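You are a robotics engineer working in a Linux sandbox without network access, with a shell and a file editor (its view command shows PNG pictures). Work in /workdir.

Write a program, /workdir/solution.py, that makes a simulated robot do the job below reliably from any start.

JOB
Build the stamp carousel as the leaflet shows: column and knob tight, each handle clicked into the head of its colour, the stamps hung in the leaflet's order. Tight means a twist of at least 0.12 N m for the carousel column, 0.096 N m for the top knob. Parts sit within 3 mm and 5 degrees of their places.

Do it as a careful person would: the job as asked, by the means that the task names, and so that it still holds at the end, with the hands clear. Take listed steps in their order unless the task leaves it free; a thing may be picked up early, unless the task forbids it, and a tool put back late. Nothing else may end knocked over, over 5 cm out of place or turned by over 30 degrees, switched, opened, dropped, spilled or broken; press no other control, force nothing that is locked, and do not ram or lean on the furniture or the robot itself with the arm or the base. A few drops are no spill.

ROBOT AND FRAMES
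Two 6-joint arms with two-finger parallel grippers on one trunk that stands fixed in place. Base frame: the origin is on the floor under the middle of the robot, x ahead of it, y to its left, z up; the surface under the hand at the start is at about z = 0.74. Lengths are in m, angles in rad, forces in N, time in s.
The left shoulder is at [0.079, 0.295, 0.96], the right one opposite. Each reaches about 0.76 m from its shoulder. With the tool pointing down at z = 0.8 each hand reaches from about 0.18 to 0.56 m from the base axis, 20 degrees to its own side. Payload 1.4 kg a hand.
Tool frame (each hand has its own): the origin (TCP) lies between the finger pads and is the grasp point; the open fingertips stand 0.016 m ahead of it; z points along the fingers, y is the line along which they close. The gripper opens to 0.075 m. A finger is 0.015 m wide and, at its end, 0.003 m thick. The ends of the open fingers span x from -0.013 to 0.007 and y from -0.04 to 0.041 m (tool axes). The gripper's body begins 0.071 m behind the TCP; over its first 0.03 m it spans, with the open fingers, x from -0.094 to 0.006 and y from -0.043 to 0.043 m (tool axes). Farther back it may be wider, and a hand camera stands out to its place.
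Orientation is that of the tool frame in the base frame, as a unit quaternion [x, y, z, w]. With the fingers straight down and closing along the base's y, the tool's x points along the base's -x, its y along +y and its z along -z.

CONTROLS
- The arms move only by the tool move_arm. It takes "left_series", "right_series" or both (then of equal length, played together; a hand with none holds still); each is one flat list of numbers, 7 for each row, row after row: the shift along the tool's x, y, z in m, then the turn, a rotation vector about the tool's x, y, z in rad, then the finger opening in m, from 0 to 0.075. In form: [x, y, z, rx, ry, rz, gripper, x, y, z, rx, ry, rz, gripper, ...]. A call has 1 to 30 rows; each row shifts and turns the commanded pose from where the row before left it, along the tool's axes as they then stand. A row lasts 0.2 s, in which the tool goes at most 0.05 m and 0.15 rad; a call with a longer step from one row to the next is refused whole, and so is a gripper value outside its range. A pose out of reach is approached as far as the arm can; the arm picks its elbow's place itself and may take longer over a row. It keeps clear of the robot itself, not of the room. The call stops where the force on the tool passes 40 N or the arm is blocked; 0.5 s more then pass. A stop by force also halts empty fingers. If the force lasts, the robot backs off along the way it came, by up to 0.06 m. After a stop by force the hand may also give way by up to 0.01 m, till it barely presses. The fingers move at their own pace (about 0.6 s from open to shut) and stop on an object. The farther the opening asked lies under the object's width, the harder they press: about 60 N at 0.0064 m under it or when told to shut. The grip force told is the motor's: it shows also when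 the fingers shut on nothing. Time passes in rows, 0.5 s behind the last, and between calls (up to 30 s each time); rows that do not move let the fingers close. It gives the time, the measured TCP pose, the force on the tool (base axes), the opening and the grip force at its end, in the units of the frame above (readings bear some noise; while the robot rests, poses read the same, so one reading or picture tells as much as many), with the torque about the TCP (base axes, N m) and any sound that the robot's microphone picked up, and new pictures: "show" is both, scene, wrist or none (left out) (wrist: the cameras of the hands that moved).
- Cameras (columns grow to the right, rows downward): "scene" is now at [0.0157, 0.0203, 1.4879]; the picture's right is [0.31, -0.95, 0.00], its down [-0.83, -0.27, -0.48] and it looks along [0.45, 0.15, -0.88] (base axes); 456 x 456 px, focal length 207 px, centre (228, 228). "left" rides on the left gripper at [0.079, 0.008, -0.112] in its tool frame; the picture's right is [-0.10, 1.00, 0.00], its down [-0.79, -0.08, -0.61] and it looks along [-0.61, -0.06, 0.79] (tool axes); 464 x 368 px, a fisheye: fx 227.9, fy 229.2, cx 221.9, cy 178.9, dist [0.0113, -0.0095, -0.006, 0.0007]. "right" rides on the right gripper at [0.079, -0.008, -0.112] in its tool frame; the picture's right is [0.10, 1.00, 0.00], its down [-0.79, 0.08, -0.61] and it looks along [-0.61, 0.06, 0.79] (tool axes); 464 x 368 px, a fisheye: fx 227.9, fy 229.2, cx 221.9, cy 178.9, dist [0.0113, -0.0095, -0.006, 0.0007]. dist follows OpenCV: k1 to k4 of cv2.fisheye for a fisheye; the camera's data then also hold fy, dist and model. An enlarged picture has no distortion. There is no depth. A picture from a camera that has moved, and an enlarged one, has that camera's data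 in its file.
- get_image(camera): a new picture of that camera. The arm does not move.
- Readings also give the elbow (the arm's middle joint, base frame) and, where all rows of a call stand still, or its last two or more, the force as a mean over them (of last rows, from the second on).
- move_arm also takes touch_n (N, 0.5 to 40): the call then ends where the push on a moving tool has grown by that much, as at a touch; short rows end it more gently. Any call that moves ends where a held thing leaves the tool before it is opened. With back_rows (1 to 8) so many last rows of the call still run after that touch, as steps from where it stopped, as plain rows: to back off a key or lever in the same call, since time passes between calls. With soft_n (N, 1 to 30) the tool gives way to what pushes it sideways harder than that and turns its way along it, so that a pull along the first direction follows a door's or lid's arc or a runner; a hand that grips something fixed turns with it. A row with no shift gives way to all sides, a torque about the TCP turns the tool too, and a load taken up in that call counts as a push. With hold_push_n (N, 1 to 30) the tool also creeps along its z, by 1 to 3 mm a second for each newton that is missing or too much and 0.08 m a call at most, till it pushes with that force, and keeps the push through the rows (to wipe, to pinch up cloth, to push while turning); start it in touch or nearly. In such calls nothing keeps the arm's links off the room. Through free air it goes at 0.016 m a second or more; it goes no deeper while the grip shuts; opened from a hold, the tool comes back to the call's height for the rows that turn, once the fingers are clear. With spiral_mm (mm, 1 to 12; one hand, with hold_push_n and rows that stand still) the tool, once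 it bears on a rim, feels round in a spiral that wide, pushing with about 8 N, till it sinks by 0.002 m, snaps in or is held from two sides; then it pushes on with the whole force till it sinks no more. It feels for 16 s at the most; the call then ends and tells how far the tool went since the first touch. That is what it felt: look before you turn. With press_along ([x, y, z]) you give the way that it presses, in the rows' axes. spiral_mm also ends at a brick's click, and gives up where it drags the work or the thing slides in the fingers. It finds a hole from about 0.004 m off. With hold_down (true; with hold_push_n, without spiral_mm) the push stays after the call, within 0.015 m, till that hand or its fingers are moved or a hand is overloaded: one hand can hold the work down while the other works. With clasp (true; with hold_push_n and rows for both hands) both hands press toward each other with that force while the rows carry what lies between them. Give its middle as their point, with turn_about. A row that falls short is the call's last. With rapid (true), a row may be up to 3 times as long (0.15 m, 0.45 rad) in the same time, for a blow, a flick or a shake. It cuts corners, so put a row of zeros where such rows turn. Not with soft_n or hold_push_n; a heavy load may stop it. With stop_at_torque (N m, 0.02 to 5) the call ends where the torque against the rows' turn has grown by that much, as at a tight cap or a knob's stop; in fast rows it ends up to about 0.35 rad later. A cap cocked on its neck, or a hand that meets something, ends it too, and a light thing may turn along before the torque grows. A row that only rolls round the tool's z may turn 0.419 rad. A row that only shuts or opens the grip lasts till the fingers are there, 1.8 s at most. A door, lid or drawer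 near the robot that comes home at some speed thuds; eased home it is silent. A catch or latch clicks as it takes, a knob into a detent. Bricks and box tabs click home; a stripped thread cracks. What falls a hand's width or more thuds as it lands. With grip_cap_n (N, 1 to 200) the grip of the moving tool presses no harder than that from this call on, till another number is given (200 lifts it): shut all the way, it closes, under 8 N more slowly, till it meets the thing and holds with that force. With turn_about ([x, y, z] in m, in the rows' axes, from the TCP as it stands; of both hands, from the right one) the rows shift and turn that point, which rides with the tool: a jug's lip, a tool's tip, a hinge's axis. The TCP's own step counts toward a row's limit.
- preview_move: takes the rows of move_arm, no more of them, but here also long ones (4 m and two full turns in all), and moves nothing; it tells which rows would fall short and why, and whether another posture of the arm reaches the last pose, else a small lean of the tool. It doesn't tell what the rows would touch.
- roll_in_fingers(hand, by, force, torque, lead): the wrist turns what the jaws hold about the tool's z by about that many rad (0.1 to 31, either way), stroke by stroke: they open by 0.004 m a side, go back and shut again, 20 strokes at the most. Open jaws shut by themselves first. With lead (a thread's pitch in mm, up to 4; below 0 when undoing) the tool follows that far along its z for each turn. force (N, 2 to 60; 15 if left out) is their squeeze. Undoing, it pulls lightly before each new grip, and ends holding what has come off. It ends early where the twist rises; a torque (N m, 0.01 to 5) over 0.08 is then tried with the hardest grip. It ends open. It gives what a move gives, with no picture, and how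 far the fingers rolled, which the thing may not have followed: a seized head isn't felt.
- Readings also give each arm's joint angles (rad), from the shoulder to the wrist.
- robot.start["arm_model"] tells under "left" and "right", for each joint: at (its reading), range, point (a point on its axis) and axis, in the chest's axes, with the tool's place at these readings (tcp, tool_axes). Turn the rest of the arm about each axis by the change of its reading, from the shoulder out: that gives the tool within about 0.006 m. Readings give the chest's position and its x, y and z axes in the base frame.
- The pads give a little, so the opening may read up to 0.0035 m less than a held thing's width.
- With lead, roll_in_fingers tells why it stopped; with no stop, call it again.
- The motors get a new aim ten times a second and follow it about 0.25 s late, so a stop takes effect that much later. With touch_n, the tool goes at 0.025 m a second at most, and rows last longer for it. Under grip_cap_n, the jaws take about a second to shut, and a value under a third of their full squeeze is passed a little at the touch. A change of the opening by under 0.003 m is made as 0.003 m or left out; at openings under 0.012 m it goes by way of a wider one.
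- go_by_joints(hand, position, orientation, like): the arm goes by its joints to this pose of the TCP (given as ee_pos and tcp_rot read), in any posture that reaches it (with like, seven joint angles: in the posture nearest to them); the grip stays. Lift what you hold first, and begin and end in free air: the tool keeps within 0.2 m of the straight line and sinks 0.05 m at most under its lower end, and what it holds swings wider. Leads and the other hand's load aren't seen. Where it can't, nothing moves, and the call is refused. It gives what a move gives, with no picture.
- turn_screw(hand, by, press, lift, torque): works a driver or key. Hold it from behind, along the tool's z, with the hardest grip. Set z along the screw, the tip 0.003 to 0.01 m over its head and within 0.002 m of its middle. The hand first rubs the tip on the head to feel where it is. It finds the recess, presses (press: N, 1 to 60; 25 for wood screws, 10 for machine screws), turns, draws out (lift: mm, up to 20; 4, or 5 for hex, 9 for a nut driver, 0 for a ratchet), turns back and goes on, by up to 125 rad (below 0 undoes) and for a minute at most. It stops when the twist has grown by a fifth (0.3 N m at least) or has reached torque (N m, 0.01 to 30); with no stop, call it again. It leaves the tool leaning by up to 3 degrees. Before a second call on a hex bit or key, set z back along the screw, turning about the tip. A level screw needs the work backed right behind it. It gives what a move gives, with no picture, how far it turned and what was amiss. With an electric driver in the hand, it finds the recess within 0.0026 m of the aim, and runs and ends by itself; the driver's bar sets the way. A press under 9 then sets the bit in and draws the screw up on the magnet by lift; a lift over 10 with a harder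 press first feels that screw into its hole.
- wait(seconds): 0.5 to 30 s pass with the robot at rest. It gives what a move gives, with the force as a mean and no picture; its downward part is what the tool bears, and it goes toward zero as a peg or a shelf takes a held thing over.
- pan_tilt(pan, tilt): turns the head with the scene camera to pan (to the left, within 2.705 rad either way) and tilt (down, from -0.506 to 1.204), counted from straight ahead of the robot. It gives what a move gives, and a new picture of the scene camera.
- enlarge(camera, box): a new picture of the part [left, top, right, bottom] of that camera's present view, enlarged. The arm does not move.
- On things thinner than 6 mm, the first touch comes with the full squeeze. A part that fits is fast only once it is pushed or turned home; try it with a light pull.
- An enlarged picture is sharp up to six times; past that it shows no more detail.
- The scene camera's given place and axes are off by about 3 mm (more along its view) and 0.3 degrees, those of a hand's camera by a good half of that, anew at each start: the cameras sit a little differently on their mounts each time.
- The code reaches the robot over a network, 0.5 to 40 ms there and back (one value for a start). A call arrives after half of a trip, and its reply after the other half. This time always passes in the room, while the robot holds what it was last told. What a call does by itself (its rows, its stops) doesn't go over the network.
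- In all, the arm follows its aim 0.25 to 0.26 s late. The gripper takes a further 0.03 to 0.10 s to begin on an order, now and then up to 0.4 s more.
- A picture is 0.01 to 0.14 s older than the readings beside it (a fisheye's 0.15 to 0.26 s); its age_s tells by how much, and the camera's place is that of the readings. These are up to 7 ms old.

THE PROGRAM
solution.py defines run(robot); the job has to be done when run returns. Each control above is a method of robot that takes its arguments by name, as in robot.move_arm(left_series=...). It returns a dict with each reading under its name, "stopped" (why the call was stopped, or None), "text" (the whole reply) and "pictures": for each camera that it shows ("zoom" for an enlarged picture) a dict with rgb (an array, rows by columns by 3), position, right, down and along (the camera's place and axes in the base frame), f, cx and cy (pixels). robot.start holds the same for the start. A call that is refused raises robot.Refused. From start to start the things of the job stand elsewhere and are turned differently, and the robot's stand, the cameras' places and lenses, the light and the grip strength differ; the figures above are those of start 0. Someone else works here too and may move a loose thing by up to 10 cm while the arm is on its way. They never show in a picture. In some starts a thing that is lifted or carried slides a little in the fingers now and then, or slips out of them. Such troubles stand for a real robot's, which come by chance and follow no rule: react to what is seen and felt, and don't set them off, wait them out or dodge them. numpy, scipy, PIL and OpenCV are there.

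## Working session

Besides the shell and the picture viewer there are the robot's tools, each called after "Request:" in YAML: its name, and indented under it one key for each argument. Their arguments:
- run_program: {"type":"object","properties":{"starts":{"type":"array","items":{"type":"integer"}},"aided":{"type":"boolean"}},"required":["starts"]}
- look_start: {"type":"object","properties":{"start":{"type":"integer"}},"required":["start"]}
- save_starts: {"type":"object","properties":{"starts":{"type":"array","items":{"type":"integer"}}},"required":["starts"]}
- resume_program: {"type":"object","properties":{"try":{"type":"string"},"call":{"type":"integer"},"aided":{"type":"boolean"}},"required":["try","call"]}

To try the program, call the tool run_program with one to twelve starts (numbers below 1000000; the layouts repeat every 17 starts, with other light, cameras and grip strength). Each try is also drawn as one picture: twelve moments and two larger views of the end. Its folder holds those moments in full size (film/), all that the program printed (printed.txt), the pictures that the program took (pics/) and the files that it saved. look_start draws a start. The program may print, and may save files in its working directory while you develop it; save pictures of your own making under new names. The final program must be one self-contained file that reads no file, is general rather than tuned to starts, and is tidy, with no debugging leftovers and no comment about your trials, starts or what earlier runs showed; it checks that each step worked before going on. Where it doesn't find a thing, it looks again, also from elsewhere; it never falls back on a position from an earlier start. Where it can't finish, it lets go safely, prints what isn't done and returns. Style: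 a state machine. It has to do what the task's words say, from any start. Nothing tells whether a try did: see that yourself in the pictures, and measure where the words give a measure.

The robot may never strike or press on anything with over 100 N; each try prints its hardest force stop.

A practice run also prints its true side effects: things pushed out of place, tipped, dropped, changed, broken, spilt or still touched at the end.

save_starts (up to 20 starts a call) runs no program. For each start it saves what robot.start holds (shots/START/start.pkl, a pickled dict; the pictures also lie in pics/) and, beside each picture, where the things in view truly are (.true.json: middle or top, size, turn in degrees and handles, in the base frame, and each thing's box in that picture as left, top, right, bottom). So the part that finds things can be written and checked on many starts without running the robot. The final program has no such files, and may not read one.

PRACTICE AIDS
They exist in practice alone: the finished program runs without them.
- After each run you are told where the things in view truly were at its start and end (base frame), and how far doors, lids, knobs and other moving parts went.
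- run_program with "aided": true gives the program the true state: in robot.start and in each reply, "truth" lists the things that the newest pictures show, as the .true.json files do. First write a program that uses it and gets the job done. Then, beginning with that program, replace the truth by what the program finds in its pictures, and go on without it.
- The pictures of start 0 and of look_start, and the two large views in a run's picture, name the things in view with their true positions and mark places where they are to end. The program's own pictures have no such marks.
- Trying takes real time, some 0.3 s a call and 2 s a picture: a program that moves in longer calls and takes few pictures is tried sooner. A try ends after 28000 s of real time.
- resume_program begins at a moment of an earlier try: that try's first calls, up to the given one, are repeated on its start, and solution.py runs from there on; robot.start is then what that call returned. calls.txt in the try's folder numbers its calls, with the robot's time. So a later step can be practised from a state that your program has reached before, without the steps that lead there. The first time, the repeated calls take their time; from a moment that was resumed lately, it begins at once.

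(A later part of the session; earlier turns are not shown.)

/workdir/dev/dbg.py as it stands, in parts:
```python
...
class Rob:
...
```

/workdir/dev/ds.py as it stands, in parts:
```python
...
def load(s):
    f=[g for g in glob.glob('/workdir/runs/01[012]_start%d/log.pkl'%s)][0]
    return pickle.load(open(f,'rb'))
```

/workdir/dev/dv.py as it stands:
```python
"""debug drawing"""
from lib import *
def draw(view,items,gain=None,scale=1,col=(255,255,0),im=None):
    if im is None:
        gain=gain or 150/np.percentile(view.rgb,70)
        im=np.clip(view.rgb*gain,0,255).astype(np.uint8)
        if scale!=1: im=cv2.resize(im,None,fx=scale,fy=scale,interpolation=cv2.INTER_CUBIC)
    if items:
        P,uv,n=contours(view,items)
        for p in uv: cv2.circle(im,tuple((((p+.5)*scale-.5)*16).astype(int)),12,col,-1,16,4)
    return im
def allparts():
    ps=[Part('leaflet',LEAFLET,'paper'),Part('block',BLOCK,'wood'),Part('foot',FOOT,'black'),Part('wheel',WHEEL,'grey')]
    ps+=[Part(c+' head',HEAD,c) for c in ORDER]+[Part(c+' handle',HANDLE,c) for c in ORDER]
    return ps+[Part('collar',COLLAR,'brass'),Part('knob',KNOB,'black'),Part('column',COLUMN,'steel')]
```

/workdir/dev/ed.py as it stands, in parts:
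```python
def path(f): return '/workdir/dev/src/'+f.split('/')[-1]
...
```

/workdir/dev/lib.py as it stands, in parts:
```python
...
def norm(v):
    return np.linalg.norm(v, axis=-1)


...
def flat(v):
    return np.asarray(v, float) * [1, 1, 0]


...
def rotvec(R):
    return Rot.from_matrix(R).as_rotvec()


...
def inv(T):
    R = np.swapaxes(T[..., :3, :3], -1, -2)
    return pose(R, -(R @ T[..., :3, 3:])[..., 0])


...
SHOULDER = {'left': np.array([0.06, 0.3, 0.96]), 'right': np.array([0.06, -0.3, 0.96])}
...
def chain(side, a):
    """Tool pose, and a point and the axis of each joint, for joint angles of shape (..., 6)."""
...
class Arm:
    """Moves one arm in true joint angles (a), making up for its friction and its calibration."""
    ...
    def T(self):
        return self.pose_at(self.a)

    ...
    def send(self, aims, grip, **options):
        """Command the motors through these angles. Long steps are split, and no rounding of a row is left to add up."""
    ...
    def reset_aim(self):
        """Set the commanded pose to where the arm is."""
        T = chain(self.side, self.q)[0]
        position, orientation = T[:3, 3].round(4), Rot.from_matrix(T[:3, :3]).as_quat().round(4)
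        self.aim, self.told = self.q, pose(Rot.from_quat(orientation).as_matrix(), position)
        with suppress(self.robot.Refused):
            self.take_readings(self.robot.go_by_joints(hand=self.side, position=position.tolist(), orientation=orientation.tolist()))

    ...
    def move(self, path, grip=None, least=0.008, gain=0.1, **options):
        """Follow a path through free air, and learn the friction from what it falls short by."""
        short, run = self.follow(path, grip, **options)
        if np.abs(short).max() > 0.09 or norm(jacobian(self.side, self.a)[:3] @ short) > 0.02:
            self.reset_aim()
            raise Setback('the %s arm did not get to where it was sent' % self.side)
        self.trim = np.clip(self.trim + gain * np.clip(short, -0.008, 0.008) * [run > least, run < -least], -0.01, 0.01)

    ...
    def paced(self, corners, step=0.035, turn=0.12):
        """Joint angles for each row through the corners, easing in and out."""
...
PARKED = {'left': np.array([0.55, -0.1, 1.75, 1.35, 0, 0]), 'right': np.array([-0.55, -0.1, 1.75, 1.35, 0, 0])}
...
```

View /workdir/tmp/m.png

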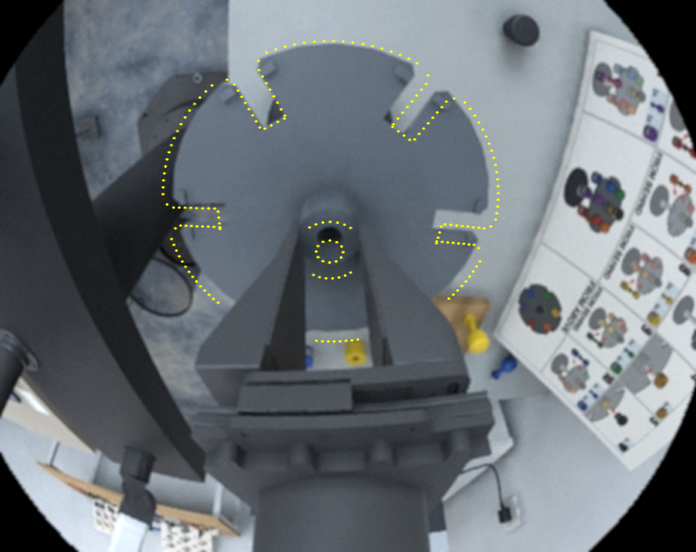

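```bash
cat > /workdir/solution.py <<'E'
import sys
sys.path.insert(0,'/workdir/dev')
from dbg import *
def run(robot):
    R=Rob(robot);arm=Arm(R,'left');B=Arm(R,'right');P=pickle.load(open('/workdir/tmp/p533.pkl','rb'))
    B.move(B.paced([PARKED['right']]))
    arm.move(arm.paced([P[0]+[0,-.3,0,0,0,0],P[0]]))
    arm.send(P[1:],.05);print(np.round(arm.q,2).tolist(),arm.reply['stopped'],arm.reply['text'][:420],[k for k in arm.reply if not k.startswith(('left','right'))])
    arm.reset_aim();arm.move(arm.paced([PARKED['left']]))
    rng=np.random.default_rng(0);out=[]
    while len(out)<900:
        q=rng.uniform([-1.3,-.8,1.5,-1.5,-1.2,-2],[.9,.8,3.0,1.5,1.2,2]);T=chain('left',q)[0]
        if T[2,2]>-.4 or not .77<T[2,3]<1.05 or T[0,3]<.17 or norm(flat(T[:3,3]-SHOULDER['left']))>.36: continue
        s=inv(arm.told)@T
        try: r=robot.preview_move(left_series=np.r_[s[:3,3],rotvec(s[:3,:3]),.05].round(4).tolist())['text']
        except robot.Refused as e: r='REF '+str(e)
        out.append((q,r))
    pickle.dump(out,open('/workdir/tmp/prev.pkl','wb'))
E
```

```text
(no output)
```

Request:
run_program:
  starts: [21]
  aided: true

```text
start 21: the program ran to its end; ended at 50 s after 907 calls; force stops 0; side effects: none; picture: runs/051_start21/film.png
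truly, at the start (base frame, m): carousel foot middle [0.387, 0.126, 0.757], turned -2.0 degrees; stamp wheel middle [0.299, 0.315, 0.752], turned 163.0 degrees; brass collar middle [0.258, 0.153, 0.745], turned 158.0 degrees; stamp head middle [0.671, -0.225, 0.752], turned 176.0 degrees; stamp head middle [0.35, -0.127, 0.752], turned 40.0 degrees; stamp head middle [0.426, -0.242, 0.752], turned 107.0 degrees; stamp head middle [0.478, 0.027, 0.752], turned -60.0 degrees; stamp head middle [0.212, 0.028, 0.752], turned -135.0 degrees; stamp head middle [0.274, -0.081, 0.752], turned 103.0 degrees; carousel column middle [0.453, 0.272, 0.751], turned -21.0 degrees; top knob middle [0.244, 0.1, 0.754], turned -51.0 degrees; stamp handle middle [0.275, 0.003, 0.752], turned -171.0 degrees; stamp handle middle [0.268, -0.212, 0.752], turned -129.0 degrees; stamp handle middle [0.332, 0.025, 0.752], turned 174.0 degrees; stamp handle middle [0.397, 0.025, 0.752], turned 149.0 degrees; stamp handle middle [0.493, -0.248, 0.752], turned -80.0 degrees
truly, at the end (base frame, m): carousel foot middle [0.387, 0.126, 0.757], turned -2.0 degrees; stamp wheel middle [0.299, 0.315, 0.752], turned 163.0 degrees; brass collar middle [0.258, 0.153, 0.745], turned 158.0 degrees; stamp head middle [0.671, -0.225, 0.752], turned 176.0 degrees; stamp head middle [0.35, -0.127, 0.752], turned 40.0 degrees; stamp head middle [0.426, -0.242, 0.752], turned 107.0 degrees; stamp head middle [0.478, 0.027, 0.752], turned -60.0 degrees; stamp head middle [0.212, 0.028, 0.752], turned -135.0 degrees; stamp head middle [0.274, -0.081, 0.752], turned 103.0 degrees; carousel column middle [0.453, 0.272, 0.751], turned -21.0 degrees; top knob middle [0.244, 0.1, 0.754], turned -51.0 degrees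; stamp handle middle [0.275, 0.003, 0.752], turned -171.0 degrees; stamp handle middle [0.268, -0.212, 0.752], turned -129.0 degrees; stamp handle middle [0.332, 0.025, 0.752], turned 174.0 degrees; stamp handle middle [0.397, 0.025, 0.752], turned 149.0 degrees; stamp handle middle [0.493, -0.248, 0.752], turned -80.0 degrees
[-0.25, -0.4, 2.56, 0.55, -0.29, -0.03] None clock: 15.0
left_ee_pos: [0.2559, 0.2021, 0.8882]
left_tcp_rot: [0.163, 0.952, -0.166, 0.199]
left_wrist_force: [3.4, -2.3, -1.1]
left_ft_torque: [-0.08, -0.09, -0.1]
left_opening: 0.0499
left_grasp_force: 0.1
left_joint angles: [0.246, -0.401, 0.0, 2.555, 0.548, 1.276, -0.026]
left_elbow: [-0.021, 0.32, 1.2032]
left hand out of reach, approached as far as the arm can: row 16 (row 16: the arm would meet the robot's b ['stopped', 'text', 'clock', 'chest position', 'chest axes', 'head pan, tilt', 'truth', 'pictures']
```

```bash
cd /workdir/dev; python3 - <<'E'
import pickle,re,collections
o=pickle.load(open('/workdir/tmp/prev.pkl','rb'))
for t,n in collections.Counter(re.sub(r'-?\d+\.?\d*','#',r)[:330] for q,r in o).most_common(12): print(n,t)
E
```

```text
733 every row is in reach
84 left hand would fall short: row # (row #: the arm would meet the robot's body; short by # m and # rad; no clear posture reaches the last pose from here; it does with the tool turned by [#, #, #] rad about the base axes)
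36 left hand would fall short: row # (row #: the arm would meet the robot's body; short by # m and # rad; no clear posture reaches the last pose from here)
24 left hand would fall short: row # (row #: joint # at its end (# is at the shoulder); short by # m and # rad; another posture of the arm reaches the last pose)
17 left hand would fall short: row # (row #: the arm would meet the robot's body; short by # m and # rad; another posture of the arm reaches the last pose)
3 left hand would fall short: row # (row #: joint # at its end (# is at the shoulder); short by # m and # rad; no clear posture reaches the last pose from here)
3 left hand would fall short: row # (row #: joint # at its end (# is at the shoulder); short by # m and # rad; no clear posture reaches the last pose from here; it does with the tool turned by [#, #, #] rad about the base axes)
```

```bash
cd /workdir; ls dev dev/src; wc -l dev/src/*.py; cat solution.py
```

```text
dev:
__pycache__
build.py
calb.py
chk.py
colb.py
colb2.py
dbg.py
dbg_old.py
ds.py
dv.py
ed.py
exp.py
fake.py
fr.py
hand.py
kin.py
kin0.py
lay.py
lib.py
pl.py
rect.py
shapefit.py
shapes.py
src
src_old1
summ.py
t.py
t10.py
t2.py
t3.py
t4.py
t5.py
t6.py
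t7.py
t8.py
t9.py
vis.py

dev/src:
10_geometry.py
15_shapes.py
20_vision.py
25_finding.py
30_arm.py
35_planning.py
40_eyes.py
45_hands.py
50_job.py
   201 dev/src/10_geometry.py
   187 dev/src/15_shapes.py
   254 dev/src/20_vision.py
   192 dev/src/25_finding.py
   233 dev/src/30_arm.py
   268 dev/src/35_planning.py
   162 dev/src/40_eyes.py
   308 dev/src/45_hands.py
   345 dev/src/50_job.py
  2150 total
import sys
sys.path.insert(0,'/workdir/dev')
from dbg import *
def run(robot):
    R=Rob(robot);arm=Arm(R,'left');B=Arm(R,'right');P=pickle.load(open('/workdir/tmp/p533.pkl','rb'))
    B.move(B.paced([PARKED['right']]))
    arm.move(arm.paced([P[0]+[0,-.3,0,0,0,0],P[0]]))
    arm.send(P[1:],.05);print(np.round(arm.q,2).tolist(),arm.reply['stopped'],arm.reply['text'][:420],[k for k in arm.reply if not k.startswith(('left','right'))])
    arm.reset_aim();arm.move(arm.paced([PARKED['left']]))
    rng=np.random.default_rng(0);out=[]
    while len(out)<900:
        q=rng.uniform([-1.3,-.8,1.5,-1.5,-1.2,-2],[.9,.8,3.0,1.5,1.2,2]);T=chain('left',q)[0]
        if T[2,2]>-.4 or not .77<T[2,3]<1.05 or T[0,3]<.17 or norm(flat(T[:3,3]-SHOULDER['left']))>.36: continue
        s=inv(arm.told)@T
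        try: r=robot.preview_move(left_series=np.r_[s[:3,3],rotvec(s[:3,:3]),.05].round(4).tolist())['text']
        except robot.Refused as e: r='REF '+str(e)
        out.append((q,r))
    pickle.dump(out,open('/workdir/tmp/prev.pkl','wb'))
```

```bash
cd /workdir/dev; cat src/10_geometry.py src/15_shapes.py src/30_arm.py
```

```text
from collections import Counter
from contextlib import contextmanager, suppress
from enum import Enum
from functools import cache, cached_property

import cv2
import numpy as np
from scipy.spatial.transform import Rotation as Rot

TABLE = 0.74
UP = np.array([0.0, 0.0, 1.0])


# ---------------------------------------------------------------- geometry

def norm(v):
    return np.linalg.norm(v, axis=-1)


def unit(v):
    v = np.asarray(v, float)
    return v / np.maximum(norm(v), 1e-12)[..., None]


def flat(v):
    return np.asarray(v, float) * [1, 1, 0]


def bearing(angle):
    return np.stack([np.cos(angle), np.sin(angle), 0 * np.asarray(angle, float)], -1)


def rot(v):
    return Rot.from_rotvec(v).as_matrix()


def rotvec(R):
    return Rot.from_matrix(R).as_rotvec()


def pose(R=np.eye(3), p=(0, 0, 0)):
    R, p = np.asarray(R), np.asarray(p)
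    T = np.zeros(np.broadcast_shapes(R.shape[:-2], p.shape[:-1]) + (4, 4))
    T[..., :3, :3], T[..., :3, 3], T[..., 3, 3] = R, p, 1
    return T


def inv(T):
    R = np.swapaxes(T[..., :3, :3], -1, -2)
    return pose(R, -(R @ T[..., :3, 3:])[..., 0])


def carry(T, P):
    return np.asarray(P) @ T[:3, :3].T + T[:3, 3]


def shifted(T, by):
    return pose(p=by) @ T


def moved(T, twist, about):
    """T after a shift (twist[:3]) and a turn (twist[3:]) about a point."""
    R = rot(twist[3:])
    return pose(R, about + twist[:3] - R @ about) @ T


def turned(T, turn, about):
    return moved(T, np.r_[0, 0, 0, turn], about)


def swing(a, b):
    """The least turn that takes direction a to direction b."""
    axis = np.cross(a, b)
    return unit(axis) * np.arctan2(norm(axis), a @ b)


def best_first(entries):
    return sorted([entry for entry in entries if entry[0] > -np.inf], key=lambda entry: -entry[0])


def beside(P, a, b):
    """How far points are from the stretch between a and b, seen from above."""
    P, way = flat(P - a), flat(b - a)
    return norm(P - np.clip(P @ way / max(way @ way, 1e-9), 0, 1)[..., None] * way)


def slant(T):
    return np.arccos(np.clip(T[2, 2], -1, 1))


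def slide(A, B, about=(0, 0, 0), step=0.01):
    """Poses from A to B, with a point (in their own frame) on a straight line."""
    turn = rotvec(B[:3, :3] @ A[:3, :3].T)
    p, q = carry(A, about), carry(B, about)
    count = int(max(norm(q - p) / step, norm(turn) / (8 * step))) + 1
    return np.array([moved(A, np.r_[q - p, turn] * t, p) for t in np.arange(1, count + 1) / count])


# ---------------------------------------------------------------- kinematics

SHOULDER = {'left': np.array([0.06, 0.3, 0.96]), 'right': np.array([0.06, -0.3, 0.96])}
UPPER, FORE, FORE_BEND = 0.264, np.hypot(0.245, 0.06), np.arctan2(0.06, 0.245)
WRIST, HAND = 0.074, np.array([0.044, 0.0, 0.1663])
LOWEST = np.array([-2.5, -1.536, 0.42, -1.536, -1.536, -2.059])
HIGHEST = np.array([2.5, 2.059, 3.054, 1.536, 1.536, 2.059])


def chain(side, a):
    """Tool pose, and a point and the axis of each joint, for joint angles of shape (..., 6)."""
    a = np.asarray(a, float)
    out, across = bearing(a[..., 0]), bearing(a[..., 0] + np.pi / 2)
    a2, a3, a4, a5, a6 = (a[..., j, None] for j in range(1, 6))

    def ray(angle):
        return np.sin(angle) * out + np.cos(angle) * UP

    shoulder = SHOULDER[side] + 0.02 * out
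    elbow = shoulder + UPPER * ray(a2)
    wrist = elbow + FORE * ray(a2 + a3 - FORE_BEND)
    u, k = ray(a2 + a3 + a4), ray(a2 + a3 + a4 - np.pi / 2)
    centre = wrist + WRIST * u
    z = np.cos(a5) * u + np.sin(a5) * across
    x = -np.cos(a6) * k - np.sin(a6) * (np.cos(a5) * across - np.sin(a5) * u)
    R = np.stack([x, np.cross(z, x), z], -1)
    points = np.stack([SHOULDER[side] + 0 * out, shoulder, elbow, wrist, centre, centre], -2)
    return pose(R, centre + R @ HAND), points, np.stack([UP + 0 * out, across, across, across, k, -z], -2)


def jacobian(side, a, point=None):
    T, points, axes = chain(side, a)
    return np.vstack([np.cross(axes, (T[:3, 3] if point is None else point) - points).T, axes.T])


def inverse_chain(side, T):
    """Elbow-up joint angles for tool poses of shape (..., 4, 4); NaN where out of reach."""
    x, z = T[..., :3, 0], T[..., :3, 2]
    d = T[..., :3, 3] - T[..., :3, :3] @ HAND - SHOULDER[side]
    a1 = np.arctan2(d[..., 1], d[..., 0])
    out, across = bearing(a1), bearing(a1 + np.pi / 2)
    a5 = np.arcsin(np.clip((z * across).sum(-1), -1, 1))
    pitch = np.arctan2((z * out).sum(-1), z[..., 2]) % (2 * np.pi)
    s, c = np.sin(pitch), np.cos(pitch)
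    r, h = (d * out).sum(-1) - 0.02 - WRIST * s, d[..., 2] - WRIST * c
    cosine = (r * r + h * h - UPPER ** 2 - FORE ** 2) / (2 * UPPER * FORE)
    bend = np.arccos(np.where(np.abs(cosine) <= 1, cosine, np.nan))
    a2 = np.arctan2(r, h) - np.arctan2(FORE * np.sin(bend), UPPER + FORE * cosine)
    xo, xa, xu = (x * out).sum(-1), (x * across).sum(-1), x[..., 2]
    a6 = np.arctan2(np.sin(a5) * (s * xo + c * xu) - np.cos(a5) * xa, c * xo - s * xu)
    return np.stack([a1, a2, bend + FORE_BEND, pitch - a2 - bend - FORE_BEND, a5, a6], -1)


def gravity_load(side, a):
    """Rough torque of the arm's own weight at each joint."""
    T, p, axes = chain(side, a)
    centres = np.array([(p[1] + p[2]) / 2, (p[2] + p[3]) / 2, (p[3] + p[4]) / 2, p[4], carry(T, [-0.04, 0, -0.08])])
    beyond = np.array([1.3, 1.0, 0.45, 0.35, 0.7]) * 9.81 * (np.arange(1, 6) >= np.arange(6)[:, None])
    return (np.cross(beyond @ centres - beyond.sum(1)[:, None] * p, -UP) * axes).sum(1)


def read_joints(side, reply):
    """Motor angles, sharpened by the finer readings of the tool and the elbow."""
    s, q = (1 if side == 'right' else -1), reply[side + '_joint angles']
    q = np.array([s * q[0], q[1], q[3], q[4], s * (np.pi / 2 - q[5]), -s * q[6]])
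    T, points, axes = chain(side, q)
    J, elbow = jacobian(side, q), np.zeros((3, 6))
    elbow[:, :2] = np.cross(axes[:2], points[2] - points[:2]).T
    turn = rotvec(Rot.from_quat(reply[side + '_tcp_rot']).as_matrix() @ T[:3, :3].T)
    A = np.vstack([7 * J[:3], J[3:], 7 * elbow, np.eye(6)])
    b = np.r_[7 * (reply[side + '_ee_pos'] - T[:3, 3]), turn, 7 * (reply[side + '_elbow'] - points[2]), np.zeros(6)]
    return q + np.linalg.lstsq(A, b, rcond=None)[0]


def camera_mount(side):
    s = 1 if side == 'left' else -1
    right, along = unit([-0.0975 * s, 0.9952, 0]), np.array([-0.6094, -0.0597 * s, 0.7906])
    along = unit(along - right * (right @ along))
    return pose(np.column_stack([right, np.cross(along, right), along]), [0.079, 0.0077 * s, -0.1127])


def tool_axes(heading, lean=0.0):
    """Tool pointing down, its camera on the side away from the heading, its tip leaning to the heading."""
    heading, lean = np.broadcast_arrays(np.asarray(heading, float), np.asarray(lean, float))
    y = bearing(heading + np.pi / 2)
    z = np.sin(lean)[..., None] * bearing(heading) - np.cos(lean)[..., None] * UP
    return np.stack([np.cross(y, z), y, z], -1)


# Slices through a finger: z, x of its front and back edge, y of its inner and outer face.
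FINGER = np.array([(16, 4, -6, 0, 2.5), (5, 5, -12, 0, 4.5), (-10, 5, -21, 0, 8), (-33, 6, -49, 1, 19),
                   (-50, 6, -84, 2, 27), (-62, 6, -97, 2, 29)]) / 1000


def hand_blocks(opening):
    """The hand as convex blocks of corner points, in the tool frame."""
    blocks = [np.array([(x, y, z) for x in (0.006, -0.097) for y in (-0.055, 0.055) for z in (-0.06, -0.085)])]
    for s in (1, -1):
        rings = [[(x, s * (opening / 2 + y), z) for x in (x0, x1) for y in (y0, y1)] for z, x0, x1, y0, y1 in FINGER]
        blocks += [np.array(a + b) for a, b in zip(rings, rings[1:])]
    return blocks


# ---------------------------------------------------------------- shapes of the parts

def strokes(lines, step):
    """Points and tangents along straight lines given by their ends."""
    P, D = [np.zeros((0, 3))], [np.zeros((0, 3))]
    for a, b in np.asarray(lines, float):
        count = int(np.clip(norm(b - a) / step, 0, 40))
        P.append(a + (b - a) * ((np.arange(count) + 0.5) / max(count, 1))[:, None])
        D.append(np.tile(unit(b - a), (count, 1)))
    return np.vstack(P), np.vstack(D)


class Round:
    """A solid of revolution about z. Its outline runs from bottom to top; all sizes are given in mm.

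    rims are the mouths of holes (facing up or down) and steps, bulb is the height of its thickest place, tilts are the ways it can rest."""

    CELL, ROOM = 0.0005, 0.04

    def __init__(self, outline, rims=(), bulb=0, tilts=(0,)):
        self.outline = np.array(outline, float) / 1000
        self.rims = np.array(rims, float).reshape(-1, 3) / [1000, 1000, 1]
        self.bulb, self.tilts = bulb / 1000 * UP, np.radians(tilts)
        self.length, self.radius = self.outline[-1, 1], self.outline[:, 0].max()
        self.middle, self.size = UP * self.length / 2, np.hypot(self.radius, self.length / 2)
        self.ends = np.array([0 * UP, self.length * UP])
        step = np.diff(self.outline, axis=0)
        self.sides, self.normals = norm(step), unit(np.c_[step[:, 1], -step[:, 0]])
        self.levels = self.outline[:, 1] + np.arange(len(self.outline)) * 1e-9
        cells = np.stack(np.meshgrid(np.arange(0, self.radius + self.ROOM, self.CELL),
                                     np.arange(-self.ROOM, self.length + self.ROOM, self.CELL), indexing='ij'), -1)
        off = cells[:, :, None] - self.outline[:-1]
        off -= step * np.clip((off * step).sum(-1) / self.sides ** 2, 0, 1)[..., None]
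        self.field = norm(off).min(-1) * np.where(cells[..., 0] < self.radius_at(cells[..., 1]), -1, 1)

    def radius_at(self, z):
        return np.interp(z, self.levels, self.outline[:, 0], left=-1, right=-1)

    def distance(self, P):
        cell = np.stack([np.hypot(P[..., 0], P[..., 1]), P[..., 2] + self.ROOM], -1) / self.CELL
        kept = np.clip(cell, 0, np.array(self.field.shape) - 1)
        index = kept.round().astype(int)
        return self.field[index[..., 0], index[..., 1]] + norm(cell - kept) * self.CELL * 0.8

    def resting(self, tilt, yaw, floor=TABLE):
        """Its pose at rest with the bulb over the origin; yaw is the way that its bottom end points."""
        T = pose(rot(UP * yaw) @ rot([0, -tilt, 0]))
        return shifted(T, UP * (floor - self.lowest(T)) - flat(carry(T, self.bulb)))

    def lowest(self, T):
        r, z = self.outline.T
        return T[2, 3] + np.min(z * T[2, 2] - r * np.hypot(T[2, 0], T[2, 1]))

    def blocks(self):
        """Convex blocks of corner points that make up the solid."""
        ring = bearing(np.linspace(0, 2 * np.pi, 32, endpoint=False))
        rings = [r * ring + z * UP for r, z in self.outline[1:-1]]
        return [np.vstack(pair) for pair in zip(rings, rings[1:])]

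    @cached_property
    def skin(self):
        step = 0.012
        P = strokes([(r0 * bearing(0) + z0 * UP, r1 * bearing(0) + z1 * UP)
                     for (r0, z0), (r1, z1) in zip(self.outline, self.outline[1:])], step)[0][:, ::2]
        return np.vstack([r * bearing(np.linspace(0, 2 * np.pi, int(4 + 3 * r / step) * 2, endpoint=False)) + z * UP
                          for r, z in np.vstack([P, self.outline[1:-1]])])

    def hides(self, P, eye, margin=0.0):
        """Whether the solid lies between the eye and each point (own frame)."""
        way = unit(eye - P)
        nearest = ((self.middle - P) * way).sum(1)
        lo, hi = np.maximum(nearest - self.size, 0.0008), nearest + self.size
        tried = (hi > lo) & (norm(P + nearest[:, None] * way - self.middle) < self.size + margin)
        t = lo[tried, None] + (hi - lo)[tried, None] * np.linspace(0, 1, 64) ** 1.5
        Q = P[tried, None] + t[..., None] * way[tried, None]
        tried[tried] = (np.hypot(Q[..., 0], Q[..., 1]) < self.radius_at(Q[..., 2]) + margin).any(1)
        return tried

    def edges(self, eye, step):
        """Points and tangents of the edges seen from the eye (own frame); the solid lies to their right."""
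        P, D = [], []
        er, ea = np.hypot(eye[0], eye[1]), np.arctan2(eye[1], eye[0])

        def circle(r):
            return ea + np.linspace(0, 2 * np.pi, int(np.clip(2 * np.pi * r / step, 12, 140)), endpoint=False)

        def add(r, z, a, out, upright=False):
            P.append(np.c_[r * np.cos(a), r * np.sin(a), z + 0 * a])
            along = out[0] * UP - out[1] * bearing(a) if upright else bearing(a + np.pi / 2)
            D.append(along * np.sign((np.cross(along, out[0] * bearing(a) + out[1] * UP) * (eye - P[-1])).sum(1))[:, None])

        for i, (r, z) in enumerate(self.outline[1:-1], 1):
            n0, n1 = self.normals[i - 1], self.normals[i]
            a = circle(r)
            w0, w1 = ((n[0] * (er * np.cos(a - ea) - r) + n[1] * (eye[2] - z)) * side / norm(eye)
                      for n, side in zip((n0, n1), self.sides[i - 1:]))
            if n0[0] * n1[1] - n0[1] * n1[0] > 0:
                add(r, z, a[(w0 * w1 < 0) | (np.minimum(w0, w1) > step) & (n0 @ n1 < 0.35)], n0 + n1)
        for i, n in enumerate(self.normals):
            (r0, z0), (r1, z1) = self.outline[i:i + 2]
            c = (r0 - n[1] * (eye[2] - z0) / n[0]) / max(er, 1e-9) if n[0] > 0.05 else 2
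            count = int(self.sides[i] / step * np.hypot(er, 1e-9) / norm(eye))
            if abs(c) < 1 and count:
                t = (np.arange(count) + 0.5) / count
                for side in (1, -1):
                    add(r0 + t * (r1 - r0), z0 + t * (z1 - z0), ea + side * np.arccos(c) + 0 * t, n, True)
        for r, z, facing in self.rims:
            if not facing or (eye[2] - z) * facing > 0.15 * er:
                add(r, z, circle(r), (-1, 0) if facing else (0, 1))
        P, D = np.vstack(P), np.vstack(D)
        seen = ~self.hides(P, eye, -0.0001)
        return P[seen], D[seen]


class Wheel(Round):
    """The disc with its hub and its six slots, the first of them along x."""

    SLOT = np.array([(79.5, -9.5, 0), (76, -6.2, 0), (52, -6.2, 0), (52, 6.2, 0), (76, 6.2, 0), (79.5, 9.5, 0)]) / 1000
    THICK = 0.004

    def edges(self, eye, step):
        P, D = super().edges(eye, step)
        keep = (np.hypot(P[:, 0], P[:, 1]) < 0.07) | (np.cos(6 * np.arctan2(P[:, 1], P[:, 0])) < 0.7)
        lines = []
        for k in range(6):
            corners = self.SLOT @ rot(UP * k * np.pi / 3).T
            for a, b in zip(corners, corners[1:]):
                faces = np.cross(b - a, UP) @ (eye - a) > 0
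                lines.append(np.array([a, b]) + UP * self.THICK * (faces != (eye[2] > 0)))
        Q, E = strokes(lines, step)
        seen = ~self.hides(Q + UP * 0.005, eye)
        return np.vstack([P[keep], Q[seen]]), np.vstack([D[keep], E[seen]])


class Slab:
    """A box centred over its origin, with ellipses (x, y and half axes) marked on its top; sizes in mm."""

    def __init__(self, size, marks):
        self.half, self.marks = np.array(size) / 2000, np.array(marks) / 1000
        self.middle, self.size = self.half * UP, norm(self.half)
        self.bulb, self.ends = self.middle, np.array([-self.half, self.half])
< truncated lines 343-349 >
..., -1) for y in (1, -1) for z in (1, -1)]]

    def hides(self, P, eye, margin=0.0):
        t = (self.middle + np.array([self.half, -self.half])[:, None] - P) / (unit(eye - P) + 1e-12)
        return t.max(0).min(1) > np.maximum(t.min(0).max(1), 0.0008)

    def edges(self, eye, step):
        lines, seen = [], eye - self.middle
        for along in range(3):
            i, j = (along + 1) % 3, (along + 2) % 3
            for si, sj in ((1, 1), (1, -1), (-1, 1), (-1, -1)):
                wi = (si * seen[i] - self.half[i]) / norm(seen) * 2 * self.half[j]
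                wj = (sj * seen[j] - self.half[j]) / norm(seen) * 2 * self.half[i]
                if wi * wj < 0 or min(wi, wj) > step:
                    corner = np.zeros((2, 3))
                    corner[:, i], corner[:, j], corner[:, along] = si, sj, (1, -1)
                    lines.append(self.middle + self.half * corner)
        P, D = strokes(lines, step)
        for x, y, a, b in self.marks if seen[2] > 0 else ():
            t = np.linspace(0, 2 * np.pi, int(np.clip(6 * a / step, 8, 40)), endpoint=False)
            P = np.vstack([P, bearing(t) * [a, b, 0] + [x, y, 2 * self.half[2]]])
            D = np.vstack([D, unit(bearing(t + np.pi / 2) * [a, b, 0])])
        return P, D


HEAD = Round([(0, 0), (14, 0), (14, 1.5), (15, 1.5), (15, 23.7), (0, 23.7)], [(4.5, 23.7, 1)], 12, (0, 180, 90))
HANDLE = Round([(0, 0), (2.6, 0), (3.8, 1.4), (3.8, 10), (8.7, 10), (8.7, 13.8), (4.9, 13.8), (4.9, 40), (10.7, 40),
                (13, 46), (13, 57.5), (8.2, 62), (0, 64.8)], (), 51.5, (83.1,))
STAMP = Round([(0, 0), (14, 0), (14, 1.5), (15, 1.5), (15, 23.7), (8.7, 23.7), (8.7, 27.5), (4.9, 27.5), (4.9, 53.7), (10.7, 53.7),
               (13, 59.7), (13, 71.2), (8.2, 75.7), (0, 78.5)], (), 65.2, (0, 91.5))
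COLUMN = Round([(0, 0), (15, 0), (15, 14), (9, 20), (9, 95), (5, 95), (5, 129.3), (4.4, 130), (2.7, 130), (2.7, 141),
                (1.9, 142), (0, 142)], [(4.5, 0, -1), (15, 14, 0), (9, 20, 0), (9, 95, 0)], 60, (0, 94.2))
KNOB = Round([(0, 0), (9.6, 0), (9.6, 14), (14, 14), (14.7, 15.2), (14.7, 26.3), (12.7, 28), (0, 28)], (), 18, (0, 180, 90))
COLLAR = Round([(0, 0), (11.9, 0), (11.9, 11), (0, 11)], [(5.5, 11, 1), (5.5, 0, -1)], 5.5, (0, 90))
FOOT = Round([(0, 0), (55.5, 0), (55.5, 11.7), (54.8, 12.7), (53, 13.3), (14, 22), (3.9, 22), (3.9, 32), (3, 34), (0, 34)])
WHEEL = Wheel([(0, 0), (80, 0), (80, 4), (14, 4), (14, 24), (0, 24)], [(5.5, 24, 1)])
CAROUSEL = Round([(0, 0), (56, 0), (56, 67), (75, 67), (81, 117), (73, 147), (15, 158), (0, 158)])
BLOCK = Slab((110, 180, 16), [(x, y, 4.5, 4.5) for x in (31, -31) for y in (65, 0, -65)])
LEAFLET = Slab((300, 422, 2), [(68, 164, 22, 36), (-106, -119.5, 34, 34)])
LEAFLET_LEAN = 0.534
# ---------------------------------------------------------------- one arm

class Setback(Exception):
    """A step did not go as meant; the job looks round and takes it up again."""


STIFFNESS = np.array([80, 80, 80, 12, 10, 10])


class Calibration:
    """How the true arm differs from its readings, learnt from sightings by the hand camera.

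    A joint has an offset, sags under the arm's weight, gives under its motor's pull (the aim less the reading),
    and has play."""

    BASE, MOUNT, OFFSET, SAG, GIVE, PLAY = (slice(6 * k, 6 * k + 6) for k in range(6))
    USUAL = np.r_[np.zeros(18), 0, 0, 0, 3, 2, 0, -250, -90, -40, -150, -180, -150, 1.5, 0, 0, 1.5, 1.2, 1] / 1000
    SPREAD = np.r_[20, 20, 20, 25, 25, 25, 1.5, 1.5, 1.5, 3, 3, 3, 30, 40, 40, 60, 60, 60,
                   0.1, 1.5, 2, 5, 5, 3, 70, 40, 30, 60, 60, 60, 0.5, 0.1, 0.1, 1.5, 1.5, 1.5] / 1000

    def __init__(self, side):
        self.side, self.sightings = side, []
        self.use(self.USUAL.copy())

    def use(self, x):
        self.x = x
        self.base = moved(np.eye(4), x[self.BASE], SHOULDER[self.side])
        self.mount = camera_mount(self.side) @ moved(np.eye(4), x[self.MOUNT], np.zeros(3))

    def causes(self, q, pull):
        load = gravity_load(self.side, q)
        return np.array([np.ones(6), load, pull, np.tanh((load / STIFFNESS - pull) / [0.0015, 1, 1, 0.005, 0.005, 0.005])])

    def error(self, causes):
        return (self.x[12:].reshape(4, 6) * causes).sum(0)

    def learn(self, q, pull, camera, info):
        floor = np.diag(np.repeat([0.0004, 0.0015], 3) ** 2)
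        info = np.linalg.inv(np.linalg.inv(info + np.eye(6)) + floor)
        self.sightings = self.sightings[:10] + self.sightings[10:][-30:] + [(q, self.causes(q, pull), camera, info)]
        for _ in range(4 if len(self.sightings) < 10 else 1):
            H = np.diag(self.SPREAD ** -2.0)
            b = H @ (self.USUAL - self.x)
            for q, causes, camera, info in self.sightings:
                a = q + self.error(causes)
                own = chain(self.side, a)[0] @ self.mount
                T = self.base @ own
                Jq = np.kron(np.eye(2), self.base[:3, :3]) @ jacobian(self.side, a, own[:3, 3])
                Jb = np.eye(6)
                Jb[:3, 3:] = np.cross(np.eye(3), T[:3, 3] - SHOULDER[self.side]).T
                J = np.hstack([Jb, np.kron(np.eye(2), T[:3, :3]), *(Jq * cause for cause in causes)])
                miss = np.r_[camera[:3, 3] - T[:3, 3], rotvec(camera[:3, :3] @ T[:3, :3].T)]
                W = info / (1 + miss @ info @ miss / 30)
                H, b = H + J.T @ W @ J, b + J.T @ W @ miss
            self.use(self.x + np.linalg.solve(H, b))


class Arm:
    """Moves one arm in true joint angles (a), making up for its friction and its calibration."""

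    LEAST_STEP = np.array([1.0, 7.0, 4.0, 3.0, 3.0, 2.0]) / 1000
    EARLY = np.array([0, 0, 0, 0.4, 0.5, 0.5])
    RESTING = np.array([0.5, 0, 0, 0, 0.3, 0.3])

    # How far a motor's aim must lead its reading, plainly and for each N m of load, and how far that load makes it droop.
    FRICTION, LOAD_FRICTION, DROOP = np.array([(9.5, 7.2, 4.2, 10.1, 11.5, 11.4), (0, 1.9, 1.8, 6, 13, 0), (0, 0.4, 0.5, 1, 6.6, 0)]) / 1000

    def __init__(self, robot, side):
        self.robot, self.side, self.cal = robot, side, Calibration(side)
        self.trim = np.zeros((2, 6))
        self.take_readings(robot.start)
        self.grip, self.weight, self.clicked = min(self.opening, 0.075), 0.0, False
        self.reset_aim()

    def take_readings(self, reply):
        self.q, self.opening, self.reply = read_joints(self.side, reply), reply[self.side + '_opening'], reply

    @property
    def a(self):
        return self.q + self.cal.error(self.cal.causes(self.q, self.aim - self.q))

    @property
    def T(self):
        return self.pose_at(self.a)

    @property
    def camera(self):
        return self.T @ self.cal.mount

    def pose_at(self, a):
        return self.cal.base @ chain(self.side, a)[0]

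    def room_to_move(self, a):
        q = a - self.cal.x[Calibration.OFFSET]
        return np.minimum(q - LOWEST, HIGHEST - q)

    def joints_for(self, T, spare=0.035):
        a = inverse_chain(self.side, inv(self.cal.base) @ T)
        return np.where(np.all(self.room_to_move(a) > spare, -1)[..., None], a, np.nan)

    def send(self, aims, grip, **options):
        """Command the motors through these angles. Long steps are split, and no rounding of a row is left to add up."""
        rows = []
        for aim in aims:
            aim = np.clip(aim, LOWEST - [0, 0, 0.08, 0, 0, 0] + 0.004, HIGHEST - 0.004)
            for count in range(1, 40):
                T = chain(self.side, np.linspace(self.aim, aim, count + 1))[0]
                steps = inv(T[:-1]) @ T[1:]
                if norm(steps[:, :3, 3]).max() < 0.048 and norm(rotvec(steps[:, :3, :3])).max() < 0.145:
                    break
            for goal in T[1:]:
                step = inv(self.told) @ goal
                rows.append(np.r_[step[:3, 3], rotvec(step[:3, :3]), grip].round(4))
                self.told = self.told @ pose(rot(rows[-1][3:6]), rows[-1][:3])
            self.aim = aim
        self.grip = grip
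        for first in range(0, len(rows), 30):
            self.take_readings(self.robot.move_arm(**{self.side + '_series': np.ravel(rows[first:first + 30]).tolist()}, **options))
            self.clicked |= any(word in str(self.reply.get('heard')) for word in ('snap', 'click'))
            if self.reply['stopped']:
                reason = self.reply['stopped']
                self.reset_aim()
                raise Setback('the %s arm stopped: %s' % (self.side, reason))

    def reset_aim(self):
        """Set the commanded pose to where the arm is."""
        T = chain(self.side, self.q)[0]
        position, orientation = T[:3, 3].round(4), Rot.from_matrix(T[:3, :3]).as_quat().round(4)
        self.aim, self.told = self.q, pose(Rot.from_quat(orientation).as_matrix(), position)
        with suppress(self.robot.Refused):
            self.take_readings(self.robot.go_by_joints(hand=self.side, position=position.tolist(), orientation=orientation.tolist()))

    def aim_for(self, a, force, way):
        """The aims that bring the joints to these true angles, each moving its way, while the tool gives a force."""
        torque, load = jacobian(self.side, a)[:3].T @ (force + self.weight * UP), gravity_load(self.side, a)
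        pull = torque / STIFFNESS
        lead = way * (self.FRICTION + self.LOAD_FRICTION * np.abs(load - torque)) - self.DROOP * load
        lead += (self.trim * [1 + way, 1 - way]).mean(0)
        return a + pull + lead - self.cal.error(self.cal.causes(a - self.cal.x[Calibration.OFFSET], pull))

    def follow(self, path, grip=None, force=(0, 0, 0), dwell=2, **options):
        """Lead each motor past its friction along true joint angles. Gives what each fell short by, and its last run."""
        aims, way, now, run = [], self.RESTING, self.a, np.zeros(6)
        for a in path:
            step = np.where(np.abs(a - now) > 0.0007, a - now, 0)
            way = np.where(step, np.sign(step), way)
            now, run = now + step, np.where(step * run < 0, 0, run) + step
            aims.append(self.aim_for(now, force, way))
        aims = list(aims + self.EARLY * np.diff([*path, path[-1]], axis=0))
        aims += [aims[-1]] * dwell + [self.aim_for(now, force, self.RESTING)]
        self.send(aims, self.grip if grip is None else grip, **options)
        return now - self.a, run

    def move(self, path, grip=None, least=0.008, gain=0.1, **options):
        """Follow a path through free air, and learn the friction from what it falls short by."""
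        short, run = self.follow(path, grip, **options)
        if np.abs(short).max() > 0.09 or norm(jacobian(self.side, self.a)[:3] @ short) > 0.02:
            self.reset_aim()
            raise Setback('the %s arm did not get to where it was sent' % self.side)
        self.trim = np.clip(self.trim + gain * np.clip(short, -0.008, 0.008) * [run > least, run < -least], -0.01, 0.01)

    def line(self, T, about=(0, 0, 0), step=0.006, partly=False):
        """Joint angles on a straight way to the tool pose T, or on as much of it as is in reach."""
        path = self.joints_for(slide(self.T, T, about, step), 0.0)
        reached = ~np.isnan(path).any(1)
        if not (partly or reached.all()):
            raise Setback('a straight move is out of reach of the %s arm' % self.side)
        return path[reached] if reached.any() else self.a[None]

    def settle(self, T, about):
        """Bring a point of the tool over its place in T by small steps of as few joints as will do."""
        scale, trim = np.array([1, 1, 0.35, 0.04, 0.04, 0.02]), self.trim
        for within in np.linspace(0.0007, 0.0021, 7):
            now = self.T
            miss = scale * np.r_[carry(T, about) - carry(now, about), rotvec(T[:3, :3] @ now[:3, :3].T)]
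            if norm(miss[:3]) < within and norm(miss[3:]) < 1.4 * within:
                break
            a = self.a
            J = scale[:, None] * (np.kron(np.eye(2), self.cal.base[:3, :3]) @
                                  jacobian(self.side, a, carry(chain(self.side, a)[0], about)))
            steps = []
            for used in (np.arange(1, 64)[:, None] >> np.arange(6)) & 1:
                step = np.linalg.lstsq(J * used, miss, rcond=None)[0] * used
                doubt = used * (0.001 + np.maximum(self.LEAST_STEP - np.abs(step), 0))
                steps.append((np.sum((J @ step - miss) ** 2) + np.sum((J * doubt) ** 2), step))
            self.move([a + min(steps, key=lambda entry: entry[0])[1]], least=0.001, gain=0.4)
        self.trim = trim

    def take_aim(self, tip, goal, within=0.0004):
        """Set the arm so that the shoulder alone would lower a point of the tool to the goal. Gives the angles there.

        Short steps stick, so a joint that is off backs away and takes a run-up."""
        extra = np.zeros(6)
        for left in range(8, -1, -1):
            a = self.a
            point = carry(chain(self.side, a)[0], tip)
            J = self.cal.base[:3, :3] @ jacobian(self.side, a, point)[:3]
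            levers = np.cross(unit(J[:, 0]), unit(J[:, 1])) @ J
            used = [0, 1, 3 if abs(levers[3]) > 0.5 * abs(levers[2]) else 2]
            step = np.zeros(6)
            step[used] = np.linalg.solve(J[:, used], goal - carry(self.cal.base, point))
            if np.abs(step).max() > 0.08:
                raise Setback('the %s arm is not where it should be' % self.side)
            levers[:2] = norm(J[:, 0]), 0
            off = np.abs(step * levers) > within * (1 + (left < 4) / 2)
            if not left or not off.any():
                return a + step * (np.arange(6) == 1)
            run_up = 0.004 * off * np.where(J[2] > 0.02, 1, -1)
            self.follow([a + (step + extra) * off + k * run_up for k in (3, 3, 2, 1, 0)], dwell=1)
            extra += 0.5 * off * np.clip(a + step - self.a, -0.008, 0.008)

    def paced(self, corners, step=0.035, turn=0.12):
        """Joint angles for each row through the corners, easing in and out."""
        corners = np.array([self.a, *corners])
        fine = np.concatenate([corners[:1]] + [np.linspace(a, b, 9)[1:] for a, b in zip(corners, corners[1:])])
        T = chain(self.side, fine)[0]
        steps = inv(T[:-1]) @ T[1:]
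        time = np.r_[0, np.cumsum(np.maximum(norm(steps[:, :3, 3]) / step, norm(rotvec(steps[:, :3, :3])) / turn) + 1e-9)]
        t = np.linspace(0, 1, int(time[-1] * 1.2) + 3)[1:]
        t = time[-1] * (t - 0.8 * np.sin(2 * np.pi * t) / (2 * np.pi) * np.abs(1 - 2 * t))
        return np.stack([np.interp(t, time, fine[:, j]) for j in range(6)], 1)

    def picture(self):
        """A picture from the hand. It is older than the readings, so it counts only once these have stood still."""
        for _ in range(5):
            before = self.q
            self.send([self.aim], self.grip, show='wrist')
            if np.abs(self.q - before).max() < 0.003:
                break
        return self.reply['pictures'][self.side]

    def set_grip(self, opening, **options):
        self.send([self.aim] * 2, opening, **options)
```

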